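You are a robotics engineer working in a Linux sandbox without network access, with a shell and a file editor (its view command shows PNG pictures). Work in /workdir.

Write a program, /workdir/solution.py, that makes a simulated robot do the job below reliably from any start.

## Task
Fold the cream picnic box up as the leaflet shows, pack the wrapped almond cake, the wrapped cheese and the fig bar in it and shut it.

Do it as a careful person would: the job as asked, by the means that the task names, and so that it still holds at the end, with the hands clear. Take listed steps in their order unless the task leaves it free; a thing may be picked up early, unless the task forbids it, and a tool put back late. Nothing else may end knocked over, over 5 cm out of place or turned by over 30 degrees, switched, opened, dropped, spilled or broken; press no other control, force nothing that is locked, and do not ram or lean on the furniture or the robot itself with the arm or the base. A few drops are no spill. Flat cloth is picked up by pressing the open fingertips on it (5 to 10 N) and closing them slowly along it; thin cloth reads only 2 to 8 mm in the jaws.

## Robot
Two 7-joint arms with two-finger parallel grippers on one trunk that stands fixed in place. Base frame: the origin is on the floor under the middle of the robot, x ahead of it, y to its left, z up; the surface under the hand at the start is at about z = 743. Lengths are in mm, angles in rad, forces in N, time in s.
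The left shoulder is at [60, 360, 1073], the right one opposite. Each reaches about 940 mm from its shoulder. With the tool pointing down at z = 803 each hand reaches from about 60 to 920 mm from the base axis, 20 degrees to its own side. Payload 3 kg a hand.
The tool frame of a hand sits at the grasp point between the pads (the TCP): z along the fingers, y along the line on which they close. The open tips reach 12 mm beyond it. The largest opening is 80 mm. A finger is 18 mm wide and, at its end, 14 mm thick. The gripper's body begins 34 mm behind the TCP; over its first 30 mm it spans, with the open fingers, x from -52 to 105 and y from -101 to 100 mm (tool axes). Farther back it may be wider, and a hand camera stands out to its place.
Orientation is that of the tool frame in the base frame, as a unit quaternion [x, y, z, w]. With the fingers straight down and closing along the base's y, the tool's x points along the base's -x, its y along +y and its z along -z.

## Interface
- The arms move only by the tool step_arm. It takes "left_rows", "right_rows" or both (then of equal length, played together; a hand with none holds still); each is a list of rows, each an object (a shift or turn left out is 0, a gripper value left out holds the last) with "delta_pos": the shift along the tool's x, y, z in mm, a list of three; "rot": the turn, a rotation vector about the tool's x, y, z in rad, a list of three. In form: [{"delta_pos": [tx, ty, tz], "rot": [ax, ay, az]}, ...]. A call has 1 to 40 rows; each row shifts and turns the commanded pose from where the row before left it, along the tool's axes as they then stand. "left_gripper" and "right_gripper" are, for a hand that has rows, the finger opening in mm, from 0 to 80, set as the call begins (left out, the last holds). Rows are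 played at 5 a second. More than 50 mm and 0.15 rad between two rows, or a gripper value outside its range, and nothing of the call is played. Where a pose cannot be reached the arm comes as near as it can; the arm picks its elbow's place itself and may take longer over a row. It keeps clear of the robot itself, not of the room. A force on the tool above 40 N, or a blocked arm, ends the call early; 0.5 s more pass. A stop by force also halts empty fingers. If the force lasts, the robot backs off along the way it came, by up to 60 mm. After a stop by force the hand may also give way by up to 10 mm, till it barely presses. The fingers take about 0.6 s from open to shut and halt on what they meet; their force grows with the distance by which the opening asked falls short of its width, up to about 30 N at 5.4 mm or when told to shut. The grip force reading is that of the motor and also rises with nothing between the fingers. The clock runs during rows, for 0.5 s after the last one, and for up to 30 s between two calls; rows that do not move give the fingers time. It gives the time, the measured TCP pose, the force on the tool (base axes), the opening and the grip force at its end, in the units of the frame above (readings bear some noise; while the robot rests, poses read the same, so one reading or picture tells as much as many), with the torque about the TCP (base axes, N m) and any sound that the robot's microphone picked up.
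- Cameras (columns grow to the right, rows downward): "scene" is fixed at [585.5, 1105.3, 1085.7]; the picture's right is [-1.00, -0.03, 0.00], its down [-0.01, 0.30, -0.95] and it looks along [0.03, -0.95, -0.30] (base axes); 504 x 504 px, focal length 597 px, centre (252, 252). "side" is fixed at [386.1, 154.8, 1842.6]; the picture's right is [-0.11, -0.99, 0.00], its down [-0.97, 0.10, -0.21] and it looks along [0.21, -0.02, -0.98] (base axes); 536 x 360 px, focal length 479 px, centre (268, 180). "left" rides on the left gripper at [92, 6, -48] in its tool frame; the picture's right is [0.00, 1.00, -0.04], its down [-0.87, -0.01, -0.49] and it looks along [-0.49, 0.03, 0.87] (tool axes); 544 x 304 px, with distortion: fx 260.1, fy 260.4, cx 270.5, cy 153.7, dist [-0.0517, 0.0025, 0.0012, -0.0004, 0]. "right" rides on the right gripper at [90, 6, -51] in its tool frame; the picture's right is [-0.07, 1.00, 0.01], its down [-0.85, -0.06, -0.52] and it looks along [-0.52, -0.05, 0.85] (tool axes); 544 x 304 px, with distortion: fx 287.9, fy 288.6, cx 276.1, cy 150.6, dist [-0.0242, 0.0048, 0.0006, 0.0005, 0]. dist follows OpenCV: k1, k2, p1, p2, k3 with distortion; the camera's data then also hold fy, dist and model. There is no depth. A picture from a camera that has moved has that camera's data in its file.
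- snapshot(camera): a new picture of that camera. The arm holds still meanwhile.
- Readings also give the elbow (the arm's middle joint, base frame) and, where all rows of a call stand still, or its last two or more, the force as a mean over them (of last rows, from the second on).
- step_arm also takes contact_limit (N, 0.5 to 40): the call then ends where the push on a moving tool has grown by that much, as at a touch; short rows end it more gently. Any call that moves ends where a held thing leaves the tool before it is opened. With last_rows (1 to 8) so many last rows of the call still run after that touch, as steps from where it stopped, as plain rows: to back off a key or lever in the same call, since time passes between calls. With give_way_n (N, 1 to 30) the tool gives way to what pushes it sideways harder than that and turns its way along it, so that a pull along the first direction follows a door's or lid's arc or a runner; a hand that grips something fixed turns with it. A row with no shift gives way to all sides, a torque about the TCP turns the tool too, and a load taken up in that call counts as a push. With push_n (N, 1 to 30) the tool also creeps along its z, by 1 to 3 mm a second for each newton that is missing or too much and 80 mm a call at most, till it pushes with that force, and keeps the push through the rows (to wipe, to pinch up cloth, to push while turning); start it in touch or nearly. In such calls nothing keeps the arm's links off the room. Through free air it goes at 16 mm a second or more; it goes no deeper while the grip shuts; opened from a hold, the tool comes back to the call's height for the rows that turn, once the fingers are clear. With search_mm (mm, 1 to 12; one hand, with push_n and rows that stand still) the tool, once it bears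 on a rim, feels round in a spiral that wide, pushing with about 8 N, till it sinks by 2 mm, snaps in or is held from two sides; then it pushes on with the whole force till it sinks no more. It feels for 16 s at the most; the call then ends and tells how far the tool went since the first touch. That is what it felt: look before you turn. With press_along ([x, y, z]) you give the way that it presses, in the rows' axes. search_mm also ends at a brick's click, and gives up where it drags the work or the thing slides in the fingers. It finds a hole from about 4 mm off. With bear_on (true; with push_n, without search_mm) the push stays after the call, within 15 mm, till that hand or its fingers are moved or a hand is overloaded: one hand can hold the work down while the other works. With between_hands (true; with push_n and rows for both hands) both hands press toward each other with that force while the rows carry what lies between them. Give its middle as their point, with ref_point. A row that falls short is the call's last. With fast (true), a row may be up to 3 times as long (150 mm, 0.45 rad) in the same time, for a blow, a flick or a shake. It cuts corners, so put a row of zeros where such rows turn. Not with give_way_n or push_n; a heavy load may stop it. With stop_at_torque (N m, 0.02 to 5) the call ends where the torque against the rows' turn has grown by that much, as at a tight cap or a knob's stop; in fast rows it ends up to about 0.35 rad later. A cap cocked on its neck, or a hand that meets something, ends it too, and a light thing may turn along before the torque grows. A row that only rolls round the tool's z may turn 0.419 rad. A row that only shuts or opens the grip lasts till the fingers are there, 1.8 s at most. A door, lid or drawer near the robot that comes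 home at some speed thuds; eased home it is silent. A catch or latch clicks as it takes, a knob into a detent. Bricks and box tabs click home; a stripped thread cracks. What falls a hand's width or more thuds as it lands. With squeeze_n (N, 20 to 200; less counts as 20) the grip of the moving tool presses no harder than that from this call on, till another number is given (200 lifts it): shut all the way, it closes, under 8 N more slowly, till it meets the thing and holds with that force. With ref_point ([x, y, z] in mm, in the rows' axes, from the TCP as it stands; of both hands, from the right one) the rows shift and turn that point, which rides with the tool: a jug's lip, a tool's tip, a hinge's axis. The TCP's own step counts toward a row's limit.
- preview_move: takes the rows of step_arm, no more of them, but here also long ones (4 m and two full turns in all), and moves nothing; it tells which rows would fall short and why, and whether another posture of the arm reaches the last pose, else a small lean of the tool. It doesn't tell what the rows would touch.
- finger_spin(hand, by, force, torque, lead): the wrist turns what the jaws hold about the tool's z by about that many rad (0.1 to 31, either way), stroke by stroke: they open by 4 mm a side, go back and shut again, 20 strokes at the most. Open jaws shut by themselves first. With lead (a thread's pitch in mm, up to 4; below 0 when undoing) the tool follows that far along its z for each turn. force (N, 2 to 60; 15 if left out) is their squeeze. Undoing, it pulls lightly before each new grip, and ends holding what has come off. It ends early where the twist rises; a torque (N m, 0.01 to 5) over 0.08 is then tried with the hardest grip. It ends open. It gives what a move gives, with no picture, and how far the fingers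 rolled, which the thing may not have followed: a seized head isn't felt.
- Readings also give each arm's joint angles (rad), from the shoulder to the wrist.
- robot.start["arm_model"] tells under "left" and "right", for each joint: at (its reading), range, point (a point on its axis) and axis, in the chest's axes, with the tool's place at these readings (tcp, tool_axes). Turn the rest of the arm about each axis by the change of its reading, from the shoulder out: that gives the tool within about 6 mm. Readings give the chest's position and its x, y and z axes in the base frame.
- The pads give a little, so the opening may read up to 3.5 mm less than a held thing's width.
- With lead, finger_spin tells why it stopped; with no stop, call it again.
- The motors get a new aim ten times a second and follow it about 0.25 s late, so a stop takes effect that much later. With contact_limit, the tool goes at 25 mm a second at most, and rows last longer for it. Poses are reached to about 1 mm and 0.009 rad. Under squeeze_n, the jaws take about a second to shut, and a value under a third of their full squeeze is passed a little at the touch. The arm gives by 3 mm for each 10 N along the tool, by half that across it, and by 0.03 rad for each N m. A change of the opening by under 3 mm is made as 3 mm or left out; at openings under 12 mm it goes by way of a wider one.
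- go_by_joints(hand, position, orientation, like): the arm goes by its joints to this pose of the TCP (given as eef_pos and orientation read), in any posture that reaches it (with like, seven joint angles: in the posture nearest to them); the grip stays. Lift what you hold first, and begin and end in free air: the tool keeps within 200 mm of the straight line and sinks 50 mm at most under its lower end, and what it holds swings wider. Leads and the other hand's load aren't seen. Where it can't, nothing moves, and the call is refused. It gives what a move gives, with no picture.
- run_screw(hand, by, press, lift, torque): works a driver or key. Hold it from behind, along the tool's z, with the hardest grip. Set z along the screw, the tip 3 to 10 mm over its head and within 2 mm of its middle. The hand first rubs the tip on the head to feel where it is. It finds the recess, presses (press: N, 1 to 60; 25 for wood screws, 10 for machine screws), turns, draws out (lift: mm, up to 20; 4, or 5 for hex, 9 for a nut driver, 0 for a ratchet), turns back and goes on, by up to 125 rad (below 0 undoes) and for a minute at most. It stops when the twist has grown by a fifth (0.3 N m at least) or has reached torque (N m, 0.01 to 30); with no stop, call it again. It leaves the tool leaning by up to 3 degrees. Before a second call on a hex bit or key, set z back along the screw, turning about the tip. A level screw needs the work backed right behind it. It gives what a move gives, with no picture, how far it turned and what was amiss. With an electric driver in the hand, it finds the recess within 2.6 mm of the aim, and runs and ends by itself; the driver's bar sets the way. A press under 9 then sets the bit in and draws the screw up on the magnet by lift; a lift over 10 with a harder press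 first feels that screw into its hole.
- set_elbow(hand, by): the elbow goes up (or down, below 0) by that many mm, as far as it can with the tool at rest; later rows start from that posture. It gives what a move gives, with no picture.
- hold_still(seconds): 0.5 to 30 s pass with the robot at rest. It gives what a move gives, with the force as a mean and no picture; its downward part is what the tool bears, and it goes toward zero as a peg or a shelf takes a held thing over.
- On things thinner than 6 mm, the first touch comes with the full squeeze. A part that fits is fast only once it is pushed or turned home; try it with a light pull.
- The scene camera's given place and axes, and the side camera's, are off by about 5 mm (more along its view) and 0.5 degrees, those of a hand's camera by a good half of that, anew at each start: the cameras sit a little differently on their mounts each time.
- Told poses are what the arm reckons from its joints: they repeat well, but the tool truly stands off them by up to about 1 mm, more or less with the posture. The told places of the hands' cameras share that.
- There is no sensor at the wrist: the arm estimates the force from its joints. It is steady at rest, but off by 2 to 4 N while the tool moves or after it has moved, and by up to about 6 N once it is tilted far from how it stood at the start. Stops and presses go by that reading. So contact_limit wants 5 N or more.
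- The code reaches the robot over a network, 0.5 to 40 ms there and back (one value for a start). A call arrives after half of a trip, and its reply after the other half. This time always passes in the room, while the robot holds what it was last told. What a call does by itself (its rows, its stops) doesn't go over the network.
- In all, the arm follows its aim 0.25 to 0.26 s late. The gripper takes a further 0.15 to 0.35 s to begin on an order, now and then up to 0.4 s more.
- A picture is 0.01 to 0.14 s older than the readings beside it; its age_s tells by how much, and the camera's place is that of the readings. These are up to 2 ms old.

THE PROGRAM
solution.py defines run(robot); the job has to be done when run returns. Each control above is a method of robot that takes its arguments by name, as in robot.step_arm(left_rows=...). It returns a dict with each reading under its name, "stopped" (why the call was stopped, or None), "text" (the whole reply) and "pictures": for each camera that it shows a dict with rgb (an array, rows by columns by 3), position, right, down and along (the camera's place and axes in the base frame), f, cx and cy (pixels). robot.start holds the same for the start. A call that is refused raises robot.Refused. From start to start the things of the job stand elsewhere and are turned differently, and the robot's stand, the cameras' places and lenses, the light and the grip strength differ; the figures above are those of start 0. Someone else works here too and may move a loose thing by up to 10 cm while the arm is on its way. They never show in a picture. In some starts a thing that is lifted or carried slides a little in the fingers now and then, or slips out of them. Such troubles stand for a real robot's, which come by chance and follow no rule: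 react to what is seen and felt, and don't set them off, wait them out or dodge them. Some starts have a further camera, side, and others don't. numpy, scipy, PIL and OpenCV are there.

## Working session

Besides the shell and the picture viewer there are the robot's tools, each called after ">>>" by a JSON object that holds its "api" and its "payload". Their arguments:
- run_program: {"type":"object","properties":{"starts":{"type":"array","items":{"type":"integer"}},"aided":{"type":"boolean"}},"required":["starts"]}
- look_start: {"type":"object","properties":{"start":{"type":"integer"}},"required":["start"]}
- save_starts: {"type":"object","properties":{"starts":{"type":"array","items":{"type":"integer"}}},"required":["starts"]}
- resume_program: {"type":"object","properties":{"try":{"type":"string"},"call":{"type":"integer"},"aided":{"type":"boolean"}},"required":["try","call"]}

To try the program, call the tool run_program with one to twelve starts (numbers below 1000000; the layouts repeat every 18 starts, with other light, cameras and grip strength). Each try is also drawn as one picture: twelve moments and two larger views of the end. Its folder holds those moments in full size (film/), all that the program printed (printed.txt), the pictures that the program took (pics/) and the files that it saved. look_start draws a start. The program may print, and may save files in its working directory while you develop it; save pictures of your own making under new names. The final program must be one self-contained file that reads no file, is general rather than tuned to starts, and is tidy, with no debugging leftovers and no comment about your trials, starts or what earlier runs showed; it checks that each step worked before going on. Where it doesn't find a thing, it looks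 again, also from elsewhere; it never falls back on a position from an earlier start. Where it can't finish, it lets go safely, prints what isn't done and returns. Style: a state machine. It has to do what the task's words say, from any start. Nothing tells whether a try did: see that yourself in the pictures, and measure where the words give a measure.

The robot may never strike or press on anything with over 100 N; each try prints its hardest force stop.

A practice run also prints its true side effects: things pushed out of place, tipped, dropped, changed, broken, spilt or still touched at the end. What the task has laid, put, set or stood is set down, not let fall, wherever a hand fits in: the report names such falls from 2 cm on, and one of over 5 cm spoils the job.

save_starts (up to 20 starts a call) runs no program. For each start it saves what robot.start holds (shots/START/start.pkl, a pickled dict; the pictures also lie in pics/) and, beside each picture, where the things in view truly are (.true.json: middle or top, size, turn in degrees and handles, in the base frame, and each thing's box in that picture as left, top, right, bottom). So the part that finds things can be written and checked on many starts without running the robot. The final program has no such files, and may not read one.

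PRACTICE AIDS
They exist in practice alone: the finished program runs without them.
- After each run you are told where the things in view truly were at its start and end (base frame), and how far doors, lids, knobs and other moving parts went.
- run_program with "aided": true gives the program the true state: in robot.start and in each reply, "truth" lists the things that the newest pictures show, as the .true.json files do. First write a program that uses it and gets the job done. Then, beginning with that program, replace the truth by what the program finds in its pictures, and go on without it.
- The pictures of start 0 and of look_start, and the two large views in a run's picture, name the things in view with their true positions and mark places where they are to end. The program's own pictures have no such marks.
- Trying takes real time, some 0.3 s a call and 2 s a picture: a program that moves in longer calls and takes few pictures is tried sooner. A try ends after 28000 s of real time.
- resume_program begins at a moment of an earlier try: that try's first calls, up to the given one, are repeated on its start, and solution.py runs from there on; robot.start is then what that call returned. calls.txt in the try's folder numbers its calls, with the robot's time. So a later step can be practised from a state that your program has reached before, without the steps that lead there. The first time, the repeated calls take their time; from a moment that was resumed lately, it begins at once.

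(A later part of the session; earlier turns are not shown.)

>>> {"api": "run_program", "payload": {"starts": [18018,27000,27001,27002,27003,27004,27005,27006,27007,27008,27009,27010]}}

```text
start 18018: the program ran to its end; ended at 852 s after 534 calls; force stops 0; side effects: none; picture: runs/089_start18018/film.png
truly, at the start (base frame, mm): cream picnic box middle [586.0, 234.0, 744.0], turned 11.0 degrees; wrapped almond cake middle [550.0, -223.0, 764.0], turned -33.0 degrees; cream picnic box inside top [586.0, 235.0, 746.0], turned 11.0 degrees; wrapped cheese middle [589.0, -130.0, 763.0], turned -19.0 degrees; fig bar middle [636.0, -75.0, 762.0], turned -31.0 degrees; cream picnic box left side middle [466.0, 210.0, 744.0], turned to 0.0 degrees (shut 90.0, open 0.0); picnic serving board middle [594.0, -148.0, 748.0], turned 143.0 degrees; cream picnic box left back ear middle [442.0, 335.0, 744.0], turned to 0.0 degrees (shut 90.0, open 0.0); cream picnic box left front ear middle [491.0, 85.0, 744.0], turned to -0.0 degrees (shut 90.0, open 0.0); cream picnic box back wall middle [562.0, 359.0, 744.0], turned to -0.0 degrees (shut 90.0, open 0.0); cream picnic box front wall middle [611.0, 109.0, 744.0], turned to -0.0 degrees (shut 90.0, open 0.0); cream picnic box wall top middle [616.0, 80.0, 744.0], turned to -0.0 degrees (shut 90.0, open 0.0); cream picnic box inner wall middle [622.0, 52.0, 744.0], turned to 0.0 degrees (shut 90.0, open 0.0); cream picnic box right side middle [706.0, 257.0, 744.0], turned to 0.0 degrees (shut 90.0, open 0.0); cream picnic box left lid wing middle [428.0, 460.0, 744.0], turned to 0.0 degrees (shut 90.0, open 0.0); cream picnic box right back ear middle [682.0, 381.0, 744.0], turned to 0.0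 degrees (shut 90.0, open 0.0)
truly, at the end (base frame, mm): cream picnic box middle [577.0, 142.0, 744.0], turned 32.0 degrees; wrapped almond cake middle [533.0, 148.0, 756.0], turned 123.0 degrees; cream picnic box inside top [576.0, 143.0, 746.0], turned 32.0 degrees; wrapped cheese middle [593.0, 187.0, 755.0], turned 122.0 degrees; fig bar middle [621.0, 110.0, 754.0], turned 32.0 degrees; cream picnic box wall top middle [629.0, 59.0, 796.0], turned to 81.0 degrees (shut 90.0, open 0.0); cream picnic box back wall middle [522.0, 229.0, 770.0], turned to 87.6 degrees (shut 90.0, open 0.0); cream picnic box front wall middle [631.0, 56.0, 770.0], turned to 89.5 degrees (shut 90.0, open 0.0); cream picnic box inner wall middle [627.0, 62.0, 771.0], turned to 98.1 degrees (shut 90.0, open 0.0); cream picnic box lid flap middle [625.0, 66.0, 772.0], turned to 86.7 degrees (shut 90.0, open 0.0); cream picnic box left back ear middle [467.0, 189.0, 770.0], turned to 89.7 degrees (shut 90.0, open 0.0); cream picnic box left front ear middle [572.0, 23.0, 770.0], turned to 89.6 degrees (shut 90.0, open 0.0); cream picnic box right back ear middle [582.0, 262.0, 770.0], turned to 89.6 degrees (shut 90.0, open 0.0); cream picnic box right front ear middle [686.0, 95.0, 770.0], turned to 89.6 degrees (shut 90.0, open 0.0); cream picnic box lid middle [573.0, 148.0, 794.0], turned to 93.1 degrees (shut 90.0, open 0.0); picnic serving board middle [594.0, -148.0, 748.0], turned 143.0 degrees
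truly, parts that move: cream picnic box left side turns from 90 (shut) to 0 (open) degrees: 0 at the start, 0 to 133.6 on the way, 89.4 at the end; cream picnic box left back ear turns from 90 (shut) to 0 (open) degrees: 0 at the start, 0 to 159.7 on the way, 89.7 at the end; cream picnic box left front ear turns from 90 (shut) to 0 (open) degrees: -0 at the start, -0.2 to 128.9 on the way, 89.6 at the end; cream picnic box back wall turns from 90 (shut) to 0 (open) degrees: -0 at the start, -1.4 to 90.5 on the way, 87.6 at the end; cream picnic box front wall turns from 90 (shut) to 0 (open) degrees: -0 at the start, -0 to 90.5 on the way, 89.5 at the end; cream picnic box wall top turns from 90 (shut) to 0 (open) degrees: -0 at the start, -0 to 98.1 on the way, 81 at the end; cream picnic box inner wall turns from 90 (shut) to 0 (open) degrees: 0 at the start, 0 to 110.1 on the way, 98.1 at the end; cream picnic box right side turns from 90 (shut) to 0 (open) degrees: 0 at the start, 0 to 133.6 on the way, 89.4 at the end

start 27000: the program ran to its end; ended at 843 s after 535 calls; force stops 0; side effects: none; picture: runs/089_start27000/film.png
truly, at the start (base frame, mm): cream picnic box middle [586.0, 234.0, 744.0], turned 11.0 degrees; wrapped almond cake middle [550.0, -223.0, 764.0], turned -33.0 degrees; cream picnic box inside top [586.0, 235.0, 746.0], turned 11.0 degrees; wrapped cheese middle [589.0, -130.0, 763.0], turned -19.0 degrees; fig bar middle [636.0, -75.0, 762.0], turned -31.0 degrees; picnic serving board middle [594.0, -148.0, 748.0], turned 143.0 degrees; cream picnic box back wall middle [562.0, 359.0, 744.0], turned to -0.0 degrees (shut 90.0, open 0.0); cream picnic box left side middle [466.0, 210.0, 744.0],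 turned to 0.0 degrees (shut 90.0, open 0.0); cream picnic box left back ear middle [442.0, 335.0, 744.0], turned to 0.0 degrees (shut 90.0, open 0.0); cream picnic box right side middle [706.0, 257.0, 744.0], turned to 0.0 degrees (shut 90.0, open 0.0); cream picnic box right back ear middle [682.0, 381.0, 744.0], turned to 0.0 degrees (shut 90.0, open 0.0); cream picnic box lid middle [539.0, 478.0, 744.0], turned to 0.0 degrees (shut 90.0, open 0.0); cream picnic box front wall middle [611.0, 109.0, 744.0], turned to -0.0 degrees (shut 90.0, open 0.0); cream picnic box left lid wing middle [428.0, 460.0, 744.0], turned to 0.0 degrees (shut 90.0, open 0.0); cream picnic box wall top middle [616.0, 80.0, 744.0], turned to -0.0 degrees (shut 90.0, open 0.0); cream picnic box inner wall middle [622.0, 52.0, 744.0], turned to 0.0 degrees (shut 90.0, open 0.0)
truly, at the end (base frame, mm): cream picnic box middle [579.0, 145.0, 744.0], turned 33.0 degrees; wrapped almond cake middle [533.0, 152.0, 756.0], turned 124.0 degrees; cream picnic box inside top [578.0, 146.0, 746.0], turned 33.0 degrees; wrapped cheese middle [594.0, 191.0, 755.0], turned 123.0 degrees; fig bar middle [622.0, 115.0, 754.0], turned 33.0 degrees; cream picnic box wall top middle [633.0, 63.0, 796.0], turned to 79.6 degrees (shut 90.0, open 0.0); cream picnic box front wall middle [634.0, 60.0, 770.0], turned to 89.5 degrees (shut 90.0, open 0.0); cream picnic box back wall middle [522.0, 231.0, 770.0], turned to 87.6 degrees (shut 90.0, open 0.0); cream picnic box inner wall middle [631.0, 66.0, 772.0], turned to 99.5 degrees (shut 90.0, open 0.0); cream picnic box lid flap middle [628.0, 69.0, 772.0], turned to 86.7 degrees (shut 90.0, open 0.0); cream picnic box right front ear middle [689.0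, 100.0, 770.0], turned to 89.6 degrees (shut 90.0, open 0.0); cream picnic box left back ear middle [468.0, 190.0, 770.0], turned to 89.7 degrees (shut 90.0, open 0.0); cream picnic box left front ear middle [576.0, 26.0, 770.0], turned to 89.6 degrees (shut 90.0, open 0.0); cream picnic box lid middle [575.0, 151.0, 794.0], turned to 93.0 degrees (shut 90.0, open 0.0); picnic serving board middle [594.0, -148.0, 748.0], turned 143.0 degrees; cream picnic box right lid wing middle [653.0, 198.0, 774.0], turned to 91.1 degrees (shut 90.0, open 0.0)
truly, parts that move: cream picnic box back wall turns from 90 (shut) to 0 (open) degrees: -0 at the start, -1.2 to 90.5 on the way, 87.6 at the end; cream picnic box left side turns from 90 (shut) to 0 (open) degrees: 0 at the start, 0 to 132.9 on the way, 89.4 at the end; cream picnic box left back ear turns from 90 (shut) to 0 (open) degrees: 0 at the start, 0 to 159.9 on the way, 89.7 at the end; cream picnic box right side turns from 90 (shut) to 0 (open) degrees: 0 at the start, 0 to 134.7 on the way, 89.4 at the end; cream picnic box right back ear turns from 90 (shut) to 0 (open) degrees: 0 at the start, -0.6 to 163.8 on the way, 89.7 at the end; cream picnic box lid turns from 90 (shut) to 0 (open) degrees: 0 at the start, -5.5 to 93 on the way, 93 at the end; cream picnic box front wall turns from 90 (shut) to 0 (open) degrees: -0 at the start, -0.6 to 90.5 on the way, 89.5 at the end; cream picnic box left lid wing turns from 90 (shut) to 0 (open) degrees: 0 at the start, 0 to 153.3 on the way, 88.8 at the end

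start 27001: the program ran to its end; ended at 930 s after 592 calls; force stops 0; side effects: none; picture: runs/089_start27001/film.png
truly, at the start (base frame, mm): cream picnic box middle [617.0, 280.0, 751.0], turned 8.0 degrees; wrapped almond cake middle [674.0, -123.0, 771.0], turned 47.0 degrees; cream picnic box inside top [617.0, 282.0, 752.0], turned 8.0 degrees; wrapped cheese middle [594.0, -99.0, 770.0], turned -101.0 degrees; fig bar middle [744.0, -165.0, 770.0], turned -103.0 degrees; cream picnic box back wall middle [600.0, 406.0, 751.0], turned to -0.0 degrees (shut 90.0, open 0.0); cream picnic box left back ear middle [479.0, 389.0, 751.0], turned to 0.0 degrees (shut 90.0, open 0.0); cream picnic box left side middle [496.0, 264.0, 751.0], turned to 0.0 degrees (shut 90.0, open 0.0); picnic serving board middle [667.0, -130.0, 755.0], turned 74.0 degrees; cream picnic box lid middle [584.0, 527.0, 751.0], turned to 0.0 degrees (shut 90.0, open 0.0); cream picnic box right back ear middle [721.0, 422.0, 751.0], turned to 0.0 degrees (shut 90.0, open 0.0); cream picnic box left lid wing middle [472.0, 516.0, 751.0], turned to 0.0 degrees (shut 90.0, open 0.0); cream picnic box right side middle [738.0, 296.0, 751.0], turned to 0.0 degrees (shut 90.0, open 0.0); cream picnic box front wall middle [634.0, 154.0, 751.0], turned to -0.0 degrees (shut 90.0, open 0.0); cream picnic box left front ear middle [513.0, 137.0, 751.0], turned to -0.0 degrees (shut 90.0, open 0.0); cream picnic box wall top middle [638.0, 125.0, 751.0], turned to -0.0 degrees (shut 90.0, open 0.0)
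truly, at the end (base frame, mm): cream picnic box middle [578.0, 143.0, 751.0], turned 33.0 degrees; wrapped almond cake middle [532.0, 149.0, 763.0], turned 123.0 degrees; cream picnic box inside top [577.0, 145.0, 752.0], turned 33.0 degrees; wrapped cheese middle [593.0, 189.0, 762.0], turned -57.0 degrees; fig bar middle [623.0, 114.0, 762.0], turned -146.0 degrees; cream picnic box wall top middle [633.0, 61.0, 803.0], turned to 80.8 degrees (shut 90.0, open 0.0); cream picnic box front wall middle [634.0, 58.0, 777.0], turned to 89.5 degrees (shut 90.0, open 0.0); cream picnic box inner wall middle [631.0, 64.0, 778.0], turned to 98.3 degrees (shut 90.0, open 0.0); cream picnic box lid flap middle [628.0, 68.0, 779.0], turned to 86.7 degrees (shut 90.0, open 0.0); cream picnic box back wall middle [522.0, 229.0, 777.0], turned to 87.6 degrees (shut 90.0, open 0.0); cream picnic box left front ear middle [576.0, 24.0, 777.0], turned to 89.6 degrees (shut 90.0, open 0.0); cream picnic box left back ear middle [467.0, 188.0, 777.0], turned to 89.7 degrees (shut 90.0, open 0.0); cream picnic box right front ear middle [689.0, 98.0, 777.0], turned to 89.6 degrees (shut 90.0, open 0.0); cream picnic box right back ear middle [581.0, 263.0, 777.0], turned to 89.7 degrees (shut 90.0, open 0.0); picnic serving board middle [667.0, -130.0, 755.0], turned 74.0 degrees; cream picnic box lid middle [574.0, 149.0, 801.0], turned to 93.1 degrees (shut 90.0, open 0.0)
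truly, parts that move: cream picnic box back wall turns from 90 (shut) to 0 (open) degrees: -0 at the start, -1.1 to 90.5 on the way, 87.6 at the end; cream picnic box left back ear turns from 90 (shut) to 0 (open) degrees: 0 at the start, 0 to 160.9 on the way, 89.7 at the end; cream picnic box left side turns from 90 (shut) to 0 (open) degrees: 0 at the start, 0 to 132.9 on the way, 89.4 at the end; cream picnic box lid turns from 90 (shut) to 0 (open) degrees: 0 at the start, -5.4 to 93.1 on the way, 93.1 at the end; cream picnic box right back ear turns from 90 (shut) to 0 (open) degrees: 0 at the start, 0 to 162.6 on the way, 89.7 at the end; cream picnic box left lid wing turns from 90 (shut) to 0 (open) degrees: 0 at the start, 0 to 153.8 on the way, 88.9 at the end; cream picnic box right side turns from 90 (shut) to 0 (open) degrees: 0 at the start, 0 to 133.9 on the way, 89.4 at the end; cream picnic box front wall turns from 90 (shut) to 0 (open) degrees: -0 at the start, -0.5 to 90.7 on the way, 89.5 at the end

start 27002: the program ran to its end; ended at 845 s after 543 calls; force stops 0; side effects: none; picture: runs/089_start27002/film.png
truly, at the start (base frame, mm): cream picnic box middle [593.0, 171.0, 748.0], turned 9.0 degrees; wrapped almond cake middle [553.0, -179.0, 767.0], turned 14.0 degrees; cream picnic box inside top [592.0, 172.0, 749.0], turned 9.0 degrees; wrapped cheese middle [643.0, -174.0, 767.0], turned -87.0 degrees; fig bar middle [727.0, -145.0, 765.0], turned 78.0 degrees; cream picnic box back wall middle [572.0, 296.0, 748.0], turned to -0.0 degrees (shut 90.0, open 0.0); cream picnic box right back ear middle [693.0, 315.0, 748.0], turned to 0.0 degrees (shut 90.0, open 0.0); cream picnic box lid middle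 [553.0, 417.0, 748.0], turned to 0.0 degrees (shut 90.0, open 0.0); cream picnic box right side middle [713.0, 190.0, 748.0], turned to 0.0 degrees (shut 90.0, open 0.0); cream picnic box right lid wing middle [663.0, 438.0, 748.0], turned to 0.0 degrees (shut 90.0, open 0.0); cream picnic box left back ear middle [452.0, 276.0, 748.0], turned to 0.0 degrees (shut 90.0, open 0.0); cream picnic box left side middle [472.0, 151.0, 748.0], turned to 0.0 degrees (shut 90.0, open 0.0); cream picnic box left lid wing middle [441.0, 402.0, 748.0], turned to 0.0 degrees (shut 90.0, open 0.0); cream picnic box front wall middle [613.0, 45.0, 748.0], turned to -0.0 degrees (shut 90.0, open 0.0); picnic serving board middle [638.0, -172.0, 752.0], turned 95.0 degrees; cream picnic box lid flap middle [534.0, 533.0, 748.0], turned to 0.0 degrees (shut 90.0, open 0.0)
truly, at the end (base frame, mm): cream picnic box middle [579.0, 146.0, 748.0], turned 34.0 degrees; wrapped almond cake middle [534.0, 153.0, 759.0], turned 124.0 degrees; wrapped cheese middle [594.0, 193.0, 759.0], turned -57.0 degrees; fig bar middle [624.0, 119.0, 757.0], turned 34.0 degrees; cream picnic box wall top middle [634.0, 64.0, 799.0], turned to 78.6 degrees (shut 90.0, open 0.0); cream picnic box front wall middle [635.0, 61.0, 773.0], turned to 89.6 degrees (shut 90.0, open 0.0); cream picnic box inner wall middle [631.0, 67.0, 775.0], turned to 100.5 degrees (shut 90.0, open 0.0); cream picnic box lid flap middle [629.0, 71.0, 775.0], turned to 86.7 degrees (shut 90.0, open 0.0); cream picnic box left front ear middle [577.0, 27.0, 774.0], turned to 89.6 degrees (shut 90.0, open 0.0); cream picnic box back wall middle [522.0, 232.0, 773.0], turned to 87.6 degrees (shut 90.0, open 0.0); cream picnic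 box right front ear middle [690.0, 102.0, 774.0], turned to 89.6 degrees (shut 90.0, open 0.0); cream picnic box left back ear middle [468.0, 190.0, 774.0], turned to 89.8 degrees (shut 90.0, open 0.0); cream picnic box lid middle [575.0, 152.0, 797.0], turned to 93.1 degrees (shut 90.0, open 0.0); picnic serving board middle [638.0, -172.0, 752.0], turned 95.0 degrees; cream picnic box left lid wing middle [500.0, 99.0, 777.0], turned to 90.1 degrees (shut 90.0, open 0.0); cream picnic box left side middle [498.0, 93.0, 773.0], turned to 89.4 degrees (shut 90.0, open 0.0)
truly, parts that move: cream picnic box back wall turns from 90 (shut) to 0 (open) degrees: -0 at the start, -1.4 to 90.6 on the way, 87.6 at the end; cream picnic box right back ear turns from 90 (shut) to 0 (open) degrees: 0 at the start, -0.7 to 161.6 on the way, 89.7 at the end; cream picnic box lid turns from 90 (shut) to 0 (open) degrees: 0 at the start, -4.9 to 93.1 on the way, 93.1 at the end; cream picnic box right side turns from 90 (shut) to 0 (open) degrees: 0 at the start, 0 to 134.8 on the way, 89.4 at the end; cream picnic box right lid wing turns from 90 (shut) to 0 (open) degrees: 0 at the start, 0 to 158.4 on the way, 91 at the end; cream picnic box left back ear turns from 90 (shut) to 0 (open) degrees: 0 at the start, 0 to 162.5 on the way, 89.8 at the end; cream picnic box left side turns from 90 (shut) to 0 (open) degrees: 0 at the start, 0 to 133.3 on the way, 89.4 at the end; cream picnic box left lid wing turns from 90 (shut) to 0 (open) degrees: 0 at the start, 0 to 156.9 on the way, 90.1 at the end

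start 27003: the program ran to its end; ended at 837 s after 533 calls; force stops 0; side effects: none; picture: runs/089_start27003/film.png
truly, at the start (base frame, mm): cream picnic box middle [482.0, 213.0, 741.0], turned 6.0 degrees; wrapped almond cake middle [440.0, -116.0, 760.0], turned -125.0 degrees; cream picnic box inside top [482.0, 214.0, 742.0], turned 6.0 degrees; wrapped cheese middle [520.0, -169.0, 758.0], turned -46.0 degrees; fig bar middle [561.0, -233.0, 757.0], turned -134.0 degrees; cream picnic box right back ear middle [590.0, 351.0, 741.0], turned to 0.0 degrees (shut 90.0, open 0.0); picnic box leaflet middle [819.0, 355.0, 872.0], turned -70.0 degrees; cream picnic box right side middle [603.0, 225.0, 741.0], turned to 0.0 degrees (shut 90.0, open 0.0); picnic serving board middle [510.0, -172.0, 744.0], turned 50.0 degrees; cream picnic box back wall middle [469.0, 339.0, 741.0], turned to -0.0 degrees (shut 90.0, open 0.0); cream picnic box right lid wing middle [568.0, 475.0, 741.0], turned to 0.0 degrees (shut 90.0, open 0.0); cream picnic box right front ear middle [616.0, 98.0, 741.0], turned to -0.0 degrees (shut 90.0, open 0.0); cream picnic box lid middle [457.0, 461.0, 741.0], turned to 0.0 degrees (shut 90.0, open 0.0); cream picnic box inner wall middle [500.0, 29.0, 741.0], turned to 0.0 degrees (shut 90.0, open 0.0); cream picnic box wall top middle [498.0, 57.0, 741.0], turned to -0.0 degrees (shut 90.0, open 0.0); cream picnic box front wall middle [495.0, 86.0, 741.0], turned to -0.0 degrees (shut 90.0, open 0.0)
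truly, at the end (base frame, mm): cream picnic box middle [575.0, 146.0, 741.0], turned 32.0 degrees; wrapped almond cake middle [531.0, 153.0, 753.0], turned -58.0 degrees; cream picnic box inside top [574.0, 148.0, 742.0], turned 32.0 degrees; wrapped cheese middle [592.0, 191.0, 751.0], turned 122.0 degrees; fig bar middle [617.0, 114.0, 750.0], turned -148.0 degrees; cream picnic box wall top middle [627.0, 63.0, 792.0], turned to 80.6 degrees (shut 90.0, open 0.0); cream picnic box back wall middle [520.0, 233.0, 766.0], turned to 87.6 degrees (shut 90.0, open 0.0); cream picnic box left back ear middle [465.0, 194.0, 766.0], turned to 89.7 degrees (shut 90.0, open 0.0); cream picnic box front wall middle [629.0, 60.0, 766.0], turned to 89.5 degrees (shut 90.0, open 0.0); cream picnic box right back ear middle [580.0, 266.0, 766.0], turned to 89.7 degrees (shut 90.0, open 0.0); cream picnic box inner wall middle [625.0, 66.0, 768.0], turned to 98.5 degrees (shut 90.0, open 0.0); cream picnic box lid flap middle [622.0, 70.0, 768.0], turned to 86.7 degrees (shut 90.0, open 0.0); cream picnic box right front ear middle [684.0, 98.0, 766.0], turned to 89.6 degrees (shut 90.0, open 0.0); cream picnic box left front ear middle [569.0, 27.0, 766.0], turned to 89.6 degrees (shut 90.0, open 0.0); cream picnic box lid middle [571.0, 152.0, 791.0], turned to 93.0 degrees (shut 90.0, open 0.0); cream picnic box left lid wing middle [495.0, 101.0, 770.0], turned to 90.4 degrees (shut 90.0, open 0.0)
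truly, parts that move: cream picnic box right back ear turns from 90 (shut) to 0 (open) degrees: 0 at the start, 0 to 160.3 on the way, 89.7 at the end; cream picnic box right side turns from 90 (shut) to 0 (open) degrees: 0 at the start, 0 to 132.2 on the way, 89.3 at the end; cream picnic box back wall turns from 90 (shut) to 0 (open) degrees: -0 at the start, -1.8 to 90.5 on the way, 87.6 at the end; cream picnic box right lid wing turns from 90 (shut) to 0 (open) degrees: 0 at the start, 0 to 156.8 on the way, 90.2 at the end; cream picnic box right front ear turns from 90 (shut) to 0 (open) degrees: -0 at the start, -0.2 to 129.2 on the way, 89.6 at the end; cream picnic box lid turns from 90 (shut) to 0 (open) degrees: 0 at the start, -5.3 to 93 on the way, 93 at the end; cream picnic box inner wall turns from 90 (shut) to 0 (open) degrees: 0 at the start, 0 to 109.8 on the way, 98.5 at the end; cream picnic box wall top turns from 90 (shut) to 0 (open) degrees: -0 at the start, -0 to 98 on the way, 80.6 at the end

start 27004: the program ran to its end; ended at 867 s after 551 calls; force stops 0; side effects: none; picture: runs/089_start27004/film.png
truly, at the start (base frame, mm): cream picnic box middle [516.0, 189.0, 735.0], turned 22.0 degrees; wrapped almond cake middle [623.0, -272.0, 755.0], turned 115.0 degrees; cream picnic box inside top [515.0, 191.0, 737.0], turned 22.0 degrees; wrapped cheese middle [594.0, -185.0, 754.0], turned 20.0 degrees; fig bar middle [540.0, -117.0, 754.0], turned 28.0 degrees; picnic serving board middle [586.0, -198.0, 739.0], turned -153.0 degrees; cream picnic box right back ear middle [581.0, 353.0, 735.0], turned to 0.0 degrees (shut 90.0, open 0.0); cream picnic box right side middle [629.0, 236.0, 735.0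], turned to 0.0 degrees (shut 90.0, open 0.0); picnic box leaflet middle [830.0, 338.0, 866.0], turned -78.0 degrees; cream picnic box back wall middle [467.0, 307.0, 735.0], turned to -0.0 degrees (shut 90.0, open 0.0); cream picnic box right lid wing middle [524.0, 466.0, 735.0], turned to 0.0 degrees (shut 90.0, open 0.0); cream picnic box right front ear middle [677.0, 118.0, 735.0], turned to -0.0 degrees (shut 90.0, open 0.0); cream picnic box lid middle [421.0, 420.0, 735.0], turned to 0.0 degrees (shut 90.0, open 0.0); cream picnic box front wall middle [564.0, 72.0, 735.0], turned to -0.0 degrees (shut 90.0, open 0.0); cream picnic box inner wall middle [586.0, 19.0, 735.0], turned to 0.0 degrees (shut 90.0, open 0.0); cream picnic box left front ear middle [451.0, 25.0, 735.0], turned to -0.0 degrees (shut 90.0, open 0.0)
truly, at the end (base frame, mm): cream picnic box middle [575.0, 149.0, 735.0], turned 33.0 degrees; wrapped almond cake middle [530.0, 156.0, 747.0], turned 123.0 degrees; cream picnic box inside top [574.0, 150.0, 737.0], turned 33.0 degrees; wrapped cheese middle [590.0, 194.0, 746.0], turned 123.0 degrees; fig bar middle [620.0, 119.0, 746.0], turned 34.0 degrees; cream picnic box wall top middle [629.0, 66.0, 787.0], turned to 78.8 degrees (shut 90.0, open 0.0); cream picnic box front wall middle [631.0, 64.0, 761.0], turned to 89.6 degrees (shut 90.0, open 0.0); cream picnic box back wall middle [519.0, 235.0, 761.0], turned to 87.6 degrees (shut 90.0, open 0.0); cream picnic box inner wall middle [627.0, 69.0, 762.0], turned to 100.2 degrees (shut 90.0, open 0.0); cream picnic box lid flap middle [624.0, 73.0, 763.0], turned to 86.8 degrees (shut 90.0, open 0.0); cream picnic box right front ear middle [685.0, 103.0, 761.0], turned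 to 89.6 degrees (shut 90.0, open 0.0); cream picnic box right back ear middle [578.0, 268.0, 761.0], turned to 89.7 degrees (shut 90.0, open 0.0); cream picnic box left front ear middle [572.0, 29.0, 761.0], turned to 89.6 degrees (shut 90.0, open 0.0); cream picnic box left back ear middle [464.0, 194.0, 761.0], turned to 89.7 degrees (shut 90.0, open 0.0); cream picnic box lid middle [571.0, 155.0, 785.0], turned to 93.0 degrees (shut 90.0, open 0.0); cream picnic box right lid wing middle [649.0, 202.0, 765.0], turned to 92.0 degrees (shut 90.0, open 0.0)
truly, parts that move: cream picnic box right back ear turns from 90 (shut) to 0 (open) degrees: 0 at the start, -0.6 to 163.1 on the way, 89.7 at the end; cream picnic box right side turns from 90 (shut) to 0 (open) degrees: 0 at the start, 0 to 134.7 on the way, 89.3 at the end; cream picnic box back wall turns from 90 (shut) to 0 (open) degrees: -0 at the start, -1.1 to 90.5 on the way, 87.6 at the end; cream picnic box right lid wing turns from 90 (shut) to 0 (open) degrees: 0 at the start, 0 to 159.9 on the way, 92 at the end; cream picnic box right front ear turns from 90 (shut) to 0 (open) degrees: -0 at the start, -0.6 to 131.8 on the way, 89.6 at the end; cream picnic box lid turns from 90 (shut) to 0 (open) degrees: 0 at the start, -5.6 to 93 on the way, 93 at the end; cream picnic box front wall turns from 90 (shut) to 0 (open) degrees: -0 at the start, -1 to 91 on the way, 89.6 at the end; cream picnic box inner wall turns from 90 (shut) to 0 (open) degrees: 0 at the start, 0 to 120.3 on the way, 100.2 at the end

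start 27005: the program ran to its end; ended at 1043 s after 716 calls; force stops 0; side effects: none; picture: runs/089_start27005/film.png
truly, at the start (base frame, mm): cream picnic box middle [572.0, 83.0, 740.0], turned 5.0 degrees; wrapped almond cake middle [694.0, -378.0, 759.0], turned 104.0 degrees; cream picnic box inside top [572.0, 85.0, 741.0], turned 5.0 degrees; wrapped cheese middle [599.0, -372.0, 758.0], turned -83.0 degrees; fig bar middle [537.0, -355.0, 758.0], turned 90.0 degrees; cream picnic box left side middle [450.0, 73.0, 740.0], turned to 0.0 degrees (shut 90.0, open 0.0); picnic serving board middle [618.0, -367.0, 744.0], turned -88.0 degrees; cream picnic box left front ear middle [462.0, -54.0, 740.0], turned to -0.0 degrees (shut 90.0, open 0.0); cream picnic box left back ear middle [439.0, 199.0, 740.0], turned to 0.0 degrees (shut 90.0, open 0.0); cream picnic box front wall middle [583.0, -43.0, 740.0], turned to -0.0 degrees (shut 90.0, open 0.0); cream picnic box back wall middle [561.0, 210.0, 740.0], turned to -0.0 degrees (shut 90.0, open 0.0); cream picnic box wall top middle [586.0, -72.0, 740.0], turned to -0.0 degrees (shut 90.0, open 0.0); cream picnic box inner wall middle [588.0, -100.0, 740.0], turned to 0.0 degrees (shut 90.0, open 0.0); cream picnic box right side middle [694.0, 94.0, 740.0], turned to 0.0 degrees (shut 90.0, open 0.0); cream picnic box right front ear middle [705.0, -33.0, 740.0], turned to -0.0 degrees (shut 90.0, open 0.0); cream picnic box right back ear middle [683.0, 220.0, 740.0], turned to 0.0 degrees (shut 90.0, open 0.0)
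truly, at the end (base frame, mm): cream picnic box middle [578.0, 145.0, 740.0], turned 32.0 degrees; wrapped almond cake middle [534.0, 152.0, 752.0], turned 122.0 degrees; cream picnic box inside top [577.0, 146.0, 741.0], turned 32.0 degrees; wrapped cheese middle [594.0, 190.0, 750.0], turned -58.0 degrees; fig bar middle [622.0, 115.0, 750.0], turned 32.0 degrees; cream picnic box wall top middle [630.0, 61.0, 792.0], turned to 79.4 degrees (shut 90.0, open 0.0); cream picnic box front wall middle [632.0, 59.0, 766.0], turned to 89.5 degrees (shut 90.0, open 0.0); cream picnic box inner wall middle [628.0, 65.0, 767.0], turned to 99.6 degrees (shut 90.0, open 0.0); cream picnic box lid flap middle [626.0, 69.0, 767.0], turned to 86.5 degrees (shut 90.0, open 0.0); cream picnic box back wall middle [523.0, 232.0, 766.0], turned to 87.6 degrees (shut 90.0, open 0.0); cream picnic box left front ear middle [573.0, 26.0, 766.0], turned to 89.6 degrees (shut 90.0, open 0.0); cream picnic box right front ear middle [687.0, 97.0, 766.0], turned to 89.6 degrees (shut 90.0, open 0.0); cream picnic box right back ear middle [583.0, 264.0, 766.0], turned to 89.7 degrees (shut 90.0, open 0.0); cream picnic box left back ear middle [467.0, 192.0, 766.0], turned to 89.7 degrees (shut 90.0, open 0.0); cream picnic box lid middle [574.0, 151.0, 790.0], turned to 93.3 degrees (shut 90.0, open 0.0); cream picnic box right lid wing middle [654.0, 197.0, 769.0], turned to 89.1 degrees (shut 90.0, open 0.0)
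truly, parts that move: cream picnic box left side turns from 90 (shut) to 0 (open) degrees: 0 at the start, 0 to 133.9 on the way, 89.4 at the end; cream picnic box left front ear turns from 90 (shut) to 0 (open) degrees: -0 at the start, -0.3 to 129.3 on the way, 89.6 at the end; cream picnic box left back ear turns from 90 (shut) to 0 (open) degrees: 0 at the start, 0 to 159.8 on the way, 89.7 at the end; cream picnic box front wall turns from 90 (shut) to 0 (open) degrees: -0 at the start, -0 to 91.2 on the way, 89.5 at the end; cream picnic box back wall turns from 90 (shut) to 0 (open) degrees: -0 at the start, -1.3 to 90.5 on the way, 87.6 at the end; cream picnic box wall top turns from 90 (shut) to 0 (open) degrees: -0 at the start, -0 to 96.5 on the way, 79.4 at the end; cream picnic box inner wall turns from 90 (shut) to 0 (open) degrees: 0 at the start, 0 to 109.6 on the way, 99.6 at the end; cream picnic box right side turns from 90 (shut) to 0 (open) degrees: 0 at the start, 0 to 135.1 on the way, 89.4 at the end
The cheese has slipped.

start 27006: the program ran to its end; ended at 869 s after 559 calls; force stops 0; side effects: none; picture: runs/089_start27006/film.png
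truly, at the start (base frame, mm): cream picnic box middle [578.0, 199.0, 746.0], turned 4.0 degrees; wrapped almond cake middle [797.0, -108.0, 765.0], turned -141.0 degrees; cream picnic box inside top [578.0, 201.0, 747.0], turned 4.0 degrees; wrapped cheese middle [764.0, -190.0, 764.0], turned -178.0 degrees; fig bar middle [725.0, -266.0, 764.0], turned 125.0 degrees; cream picnic box back wall middle [570.0, 326.0, 746.0], turned to -0.0 degrees (shut 90.0, open 0.0); cream picnic box left back ear middle [448.0, 317.0, 746.0], turned to 0.0 degrees (shut 90.0, open 0.0); cream picnic box left side middle [456.0, 191.0, 746.0], turned to 0.0 degrees (shut 90.0, open 0.0); cream picnic box right back ear middle [692.0, 333.0, 746.0], turned to 0.0 degrees (shut 90.0, open 0.0); cream picnic box lid middle [562.0, 448.0, 746.0], turned to 0.0 degrees (shut 90.0, open 0.0); cream picnic box right side middle [700.0, 207.0, 746.0], turned to 0.0 degrees (shut 90.0, open 0.0); picnic serving board middle [757.0, -183.0, 750.0], turned -28.0 degrees; cream picnic box left lid wing middle [450.0, 444.0, 746.0], turned to 0.0 degrees (shut 90.0, open 0.0); cream picnic box right lid wing middle [674.0, 459.0, 746.0], turned to 0.0 degrees (shut 90.0, open 0.0); cream picnic box front wall middle [587.0, 72.0, 746.0], turned to -0.0 degrees (shut 90.0, open 0.0); cream picnic box left front ear middle [465.0, 64.0, 746.0], turned to -0.0 degrees (shut 90.0, open 0.0)
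truly, at the end (base frame, mm): cream picnic box middle [579.0, 150.0, 746.0], turned 33.0 degrees; wrapped almond cake middle [534.0, 158.0, 756.0], turned -57.0 degrees; cream picnic box inside top [579.0, 152.0, 747.0], turned 33.0 degrees; wrapped cheese middle [595.0, 198.0, 756.0], turned -57.0 degrees; fig bar middle [626.0, 123.0, 756.0], turned 33.0 degrees; cream picnic box wall top middle [633.0, 68.0, 797.0], turned to 78.8 degrees (shut 90.0, open 0.0); cream picnic box back wall middle [524.0, 237.0, 771.0], turned to 87.6 degrees (shut 90.0, open 0.0); cream picnic box left back ear middle [469.0, 196.0, 772.0], turned to 89.7 degrees (shut 90.0, open 0.0); cream picnic box front wall middle [635.0, 65.0, 771.0], turned to 89.6 degrees (shut 90.0, open 0.0); cream picnic box inner wall middle [631.0, 71.0, 773.0], turned to 100.2 degrees (shut 90.0, open 0.0); cream picnic box lid flap middle [629.0, 75.0, 774.0], turned to 86.9 degrees (shut 90.0, open 0.0); cream picnic box left front ear middle [576.0, 31.0, 772.0], turned to 89.6 degrees (shut 90.0, open 0.0); cream picnic box right back ear middle [583.0, 270.0, 772.0], turned to 89.7 degrees (shut 90.0, open 0.0); cream picnic box right front ear middle [690.0, 105.0, 772.0], turned to 89.6 degrees (shut 90.0, open 0.0); cream picnic box lid middle [576.0, 156.0, 796.0], turned to 92.9 degrees (shut 90.0, open 0.0); cream picnic box left lid wing middle [500.0, 103.0, 776.0], turned to 89.8 degrees (shut 90.0, open 0.0)
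truly, parts that move: cream picnic box back wall turns from 90 (shut) to 0 (open) degrees: -0 at the start, -1 to 90.5 on the way, 87.6 at the end; cream picnic box left back ear turns from 90 (shut) to 0 (open) degrees: 0 at the start, 0 to 160.2 on the way, 89.7 at the end; cream picnic box left side turns from 90 (shut) to 0 (open) degrees: 0 at the start, 0 to 134.2 on the way, 89.3 at the end; cream picnic box right back ear turns from 90 (shut) to 0 (open) degrees: 0 at the start, 0 to 163.1 on the way, 89.7 at the end; cream picnic box lid turns from 90 (shut) to 0 (open) degrees: 0 at the start, -5.7 to 92.9 on the way, 92.9 at the end; cream picnic box right side turns from 90 (shut) to 0 (open) degrees: 0 at the start, 0 to 134.2 on the way, 89.3 at the end; cream picnic box left lid wing turns from 90 (shut) to 0 (open) degrees: 0 at the start, 0 to 155.8 on the way, 89.8 at the end; cream picnic box right lid wing turns from 90 (shut) to 0 (open) degrees: 0 at the start, 0 to 159.5 on the way, 91.6 at the end

start 27007: the program ran to its end; ended at 962 s after 636 calls; force stops 0; side effects: none; picture: runs/089_start27007/film.png
truly, at the start (base frame, mm): cream picnic box middle [533.0, 279.0, 743.0], turned 11.0 degrees; wrapped almond cake middle [710.0, -35.0, 762.0], turned -173.0 degrees; cream picnic box inside top [532.0, 281.0, 744.0], turned 11.0 degrees; wrapped cheese middle [749.0, -134.0, 761.0], turned -37.0 degrees; fig bar middle [773.0, -204.0, 761.0], turned 40.0 degrees; cream picnic box back wall middle [509.0, 404.0, 743.0], turned to -0.0 degrees (shut 90.0, open 0.0); cream picnic box right back ear middle [629.0, 426.0, 743.0], turned to 0.0 degrees (shut 90.0, open 0.0); cream picnic box right side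 middle [653.0, 301.0, 743.0], turned to 0.0 degrees (shut 90.0, open 0.0); cream picnic box left back ear middle [390.0, 381.0, 743.0], turned to 0.0 degrees (shut 90.0, open 0.0); cream picnic box left side middle [413.0, 257.0, 743.0], turned to 0.0 degrees (shut 90.0, open 0.0); cream picnic box inner wall middle [566.0, 98.0, 743.0], turned to 0.0 degrees (shut 90.0, open 0.0); cream picnic box lid middle [487.0, 524.0, 743.0], turned to 0.0 degrees (shut 90.0, open 0.0); cream picnic box right lid wing middle [597.0, 548.0, 743.0], turned to 0.0 degrees (shut 90.0, open 0.0); cream picnic box front wall middle [556.0, 154.0, 743.0], turned to -0.0 degrees (shut 90.0, open 0.0); cream picnic box right front ear middle [676.0, 176.0, 743.0], turned to -0.0 degrees (shut 90.0, open 0.0); picnic serving board middle [756.0, -118.0, 747.0], turned 29.0 degrees
truly, at the end (base frame, mm): cream picnic box middle [575.0, 146.0, 743.0], turned 32.0 degrees; wrapped almond cake middle [529.0, 155.0, 755.0], turned -58.0 degrees; cream picnic box inside top [574.0, 148.0, 744.0], turned 32.0 degrees; wrapped cheese middle [591.0, 193.0, 754.0], turned 122.0 degrees; fig bar middle [617.0, 116.0, 753.0], turned 32.0 degrees; cream picnic box wall top middle [627.0, 63.0, 794.0], turned to 78.3 degrees (shut 90.0, open 0.0); cream picnic box back wall middle [520.0, 233.0, 768.0], turned to 87.6 degrees (shut 90.0, open 0.0); cream picnic box front wall middle [628.0, 60.0, 768.0], turned to 89.6 degrees (shut 90.0, open 0.0); cream picnic box inner wall middle [625.0, 66.0, 770.0], turned to 100.7 degrees (shut 90.0, open 0.0); cream picnic box lid flap middle [622.0, 70.0, 771.0], turned to 87.0 degrees (shut 90.0, open 0.0); cream picnic box right front ear middle [684.0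, 99.0, 769.0], turned to 89.6 degrees (shut 90.0, open 0.0); cream picnic box left back ear middle [465.0, 194.0, 769.0], turned to 89.7 degrees (shut 90.0, open 0.0); cream picnic box left front ear middle [569.0, 27.0, 769.0], turned to 89.6 degrees (shut 90.0, open 0.0); cream picnic box lid middle [571.0, 152.0, 793.0], turned to 92.8 degrees (shut 90.0, open 0.0); picnic serving board middle [756.0, -118.0, 747.0], turned 29.0 degrees; cream picnic box right lid wing middle [651.0, 198.0, 773.0], turned to 90.3 degrees (shut 90.0, open 0.0)
truly, parts that move: cream picnic box back wall turns from 90 (shut) to 0 (open) degrees: -0 at the start, -0.9 to 90.6 on the way, 87.6 at the end; cream picnic box right back ear turns from 90 (shut) to 0 (open) degrees: 0 at the start, -0.7 to 162 on the way, 89.7 at the end; cream picnic box right side turns from 90 (shut) to 0 (open) degrees: 0 at the start, 0 to 134.7 on the way, 89.3 at the end; cream picnic box left back ear turns from 90 (shut) to 0 (open) degrees: 0 at the start, 0 to 164.9 on the way, 89.7 at the end; cream picnic box left side turns from 90 (shut) to 0 (open) degrees: 0 at the start, 0 to 133.8 on the way, 89.3 at the end; cream picnic box inner wall turns from 90 (shut) to 0 (open) degrees: 0 at the start, 0 to 114.5 on the way, 100.7 at the end; cream picnic box lid turns from 90 (shut) to 0 (open) degrees: 0 at the start, -5.4 to 92.8 on the way, 92.8 at the end; cream picnic box right lid wing turns from 90 (shut) to 0 (open) degrees: 0 at the start, 0 to 157.4 on the way, 90.3 at the end
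The fig bar has slipped.

start 27008: the program ran to its end; ended at 971 s after 625 calls; force stops 0; side effects: none; picture: runs/089_start27008/film.png
truly, at the start (base frame, mm): cream picnic box middle [568.0, 99.0, 734.0], turned 54.0 degrees; wrapped almond cake middle [467.0, -218.0, 755.0], turned 70.0 degrees; cream picnic box inside top [567.0, 100.0, 735.0], turned 54.0 degrees; wrapped cheese middle [536.0, -253.0, 753.0], turned 157.0 degrees; fig bar middle [605.0, -256.0, 752.0], turned 101.0 degrees; cream picnic box right side middle [641.0, 197.0, 734.0], turned to 0.0 degrees (shut 90.0, open 0.0); cream picnic box right back ear middle [539.0, 272.0, 734.0], turned to 0.0 degrees (shut 90.0, open 0.0); cream picnic box back wall middle [466.0, 175.0, 734.0], turned to -0.0 degrees (shut 90.0, open 0.0); picnic serving board middle [543.0, -235.0, 738.0], turned 91.0 degrees; cream picnic box right front ear middle [743.0, 121.0, 734.0], turned to -0.0 degrees (shut 90.0, open 0.0); cream picnic box front wall middle [670.0, 23.0, 734.0], turned to -0.0 degrees (shut 90.0, open 0.0); cream picnic box left side middle [495.0, 1.0, 734.0], turned to 0.0 degrees (shut 90.0, open 0.0); cream picnic box wall top middle [693.0, 6.0, 734.0], turned to -0.0 degrees (shut 90.0, open 0.0); cream picnic box left back ear middle [393.0, 76.0, 734.0], turned to 0.0 degrees (shut 90.0, open 0.0); cream picnic box right lid wing middle [431.0, 339.0, 734.0], turned to 0.0 degrees (shut 90.0, open 0.0); cream picnic box lid middle [367.0, 247.0, 734.0], turned to 0.0 degrees (shut 90.0, open 0.0)
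truly, at the end (base frame, mm): cream picnic box middle [578.0, 146.0, 734.0], turned 33.0 degrees; wrapped almond cake middle [532.0, 153.0, 746.0], turned 122.0 degrees; cream picnic box inside top [577.0, 147.0, 735.0], turned 33.0 degrees; wrapped cheese middle [592.0, 193.0, 744.0], turned -57.0 degrees; fig bar middle [621.0, 117.0, 743.0], turned 33.0 degrees; cream picnic box wall top middle [631.0, 63.0, 785.0], turned to 80.3 degrees (shut 90.0, open 0.0); cream picnic box back wall middle [522.0, 232.0, 759.0], turned to 87.6 degrees (shut 90.0, open 0.0); cream picnic box left back ear middle [467.0, 192.0, 760.0], turned to 89.7 degrees (shut 90.0, open 0.0); cream picnic box front wall middle [633.0, 60.0, 759.0], turned to 89.5 degrees (shut 90.0, open 0.0); cream picnic box inner wall middle [629.0, 66.0, 761.0], turned to 98.8 degrees (shut 90.0, open 0.0); cream picnic box lid flap middle [626.0, 70.0, 762.0], turned to 86.9 degrees (shut 90.0, open 0.0); cream picnic box left front ear middle [574.0, 27.0, 760.0], turned to 89.6 degrees (shut 90.0, open 0.0); cream picnic box right back ear middle [582.0, 266.0, 760.0], turned to 89.5 degrees (shut 90.0, open 0.0); cream picnic box right front ear middle [688.0, 99.0, 760.0], turned to 89.6 degrees (shut 90.0, open 0.0); cream picnic box lid middle [574.0, 152.0, 784.0], turned to 92.8 degrees (shut 90.0, open 0.0); cream picnic box left lid wing middle [498.0, 100.0, 764.0], turned to 90.4 degrees (shut 90.0, open 0.0)
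truly, parts that move: cream picnic box right side turns from 90 (shut) to 0 (open) degrees: 0 at the start, 0 to 134.4 on the way, 89.3 at the end; cream picnic box right back ear turns from 90 (shut) to 0 (open) degrees: 0 at the start, -0.3 to 160.4 on the way, 89.5 at the end; cream picnic box back wall turns from 90 (shut) to 0 (open) degrees: -0 at the start, -1.8 to 90.5 on the way, 87.6 at the end; cream picnic box right front ear turns from 90 (shut) to 0 (open) degrees: -0 at the start, -0.3 to 131.2 on the way, 89.6 at the end; cream picnic box front wall turns from 90 (shut) to 0 (open) degrees: -0 at the start, -0 to 90.7 on the way, 89.5 at the end; cream picnic box left side turns from 90 (shut) to 0 (open) degrees: 0 at the start, 0 to 133.9 on the way, 89.3 at the end; cream picnic box wall top turns from 90 (shut) to 0 (open) degrees: -0 at the start, -0 to 97.9 on the way, 80.3 at the end; cream picnic box left back ear turns from 90 (shut) to 0 (open) degrees: 0 at the start, 0 to 160 on the way, 89.7 at the end

start 27009: the program ran to its end; ended at 864 s after 555 calls; force stops 0; side effects: none; picture: runs/089_start27009/film.png
truly, at the start (base frame, mm): cream picnic box middle [612.0, 226.0, 740.0], turned -3.0 degrees; wrapped almond cake middle [647.0, -68.0, 759.0], turned -86.0 degrees; cream picnic box inside top [612.0, 228.0, 741.0], turned -3.0 degrees; wrapped cheese middle [621.0, -148.0, 759.0], turned 172.0 degrees; fig bar middle [568.0, -217.0, 758.0], turned -17.0 degrees; cream picnic box left side middle [490.0, 233.0, 740.0], turned to 0.0 degrees (shut 90.0, open 0.0); cream picnic box left front ear middle [483.0, 106.0, 740.0], turned to -0.0 degrees (shut 90.0, open 0.0); cream picnic box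 front wall middle [605.0, 99.0, 740.0], turned to -0.0 degrees (shut 90.0, open 0.0); cream picnic box left back ear middle [498.0, 360.0, 740.0], turned to 0.0 degrees (shut 90.0, open 0.0); cream picnic box wall top middle [603.0, 70.0, 740.0], turned to -0.0 degrees (shut 90.0, open 0.0); cream picnic box back wall middle [619.0, 353.0, 740.0], turned to -0.0 degrees (shut 90.0, open 0.0); cream picnic box inner wall middle [602.0, 42.0, 740.0], turned to 0.0 degrees (shut 90.0, open 0.0); cream picnic box right side middle [734.0, 219.0, 740.0], turned to 0.0 degrees (shut 90.0, open 0.0); cream picnic box right front ear middle [727.0, 92.0, 740.0], turned to -0.0 degrees (shut 90.0, open 0.0); cream picnic box right back ear middle [741.0, 346.0, 740.0], turned to 0.0 degrees (shut 90.0, open 0.0); picnic serving board middle [615.0, -138.0, 744.0], turned -24.0 degrees
truly, at the end (base frame, mm): cream picnic box middle [581.0, 146.0, 740.0], turned 32.0 degrees; wrapped almond cake middle [536.0, 151.0, 751.0], turned -58.0 degrees; cream picnic box inside top [580.0, 147.0, 741.0], turned 32.0 degrees; wrapped cheese middle [597.0, 189.0, 751.0], turned -57.0 degrees; fig bar middle [625.0, 114.0, 749.0], turned 32.0 degrees; cream picnic box wall top middle [634.0, 62.0, 791.0], turned to 80.8 degrees (shut 90.0, open 0.0); cream picnic box back wall middle [526.0, 233.0, 765.0], turned to 87.6 degrees (shut 90.0, open 0.0); cream picnic box front wall middle [635.0, 60.0, 765.0], turned to 89.5 degrees (shut 90.0, open 0.0); cream picnic box inner wall middle [631.0, 66.0, 767.0], turned to 98.3 degrees (shut 90.0, open 0.0); cream picnic box lid flap middle [629.0, 69.0, 768.0], turned to 86.9 degrees (shut 90.0, open 0.0); cream picnic box right back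 ear middle [586.0, 265.0, 766.0], turned to 89.7 degrees (shut 90.0, open 0.0); cream picnic box right front ear middle [691.0, 98.0, 766.0], turned to 89.6 degrees (shut 90.0, open 0.0); cream picnic box left back ear middle [471.0, 192.0, 766.0], turned to 89.6 degrees (shut 90.0, open 0.0); cream picnic box left front ear middle [576.0, 26.0, 766.0], turned to 89.6 degrees (shut 90.0, open 0.0); cream picnic box lid middle [577.0, 152.0, 790.0], turned to 92.8 degrees (shut 90.0, open 0.0); picnic serving board middle [615.0, -138.0, 744.0], turned -24.0 degrees
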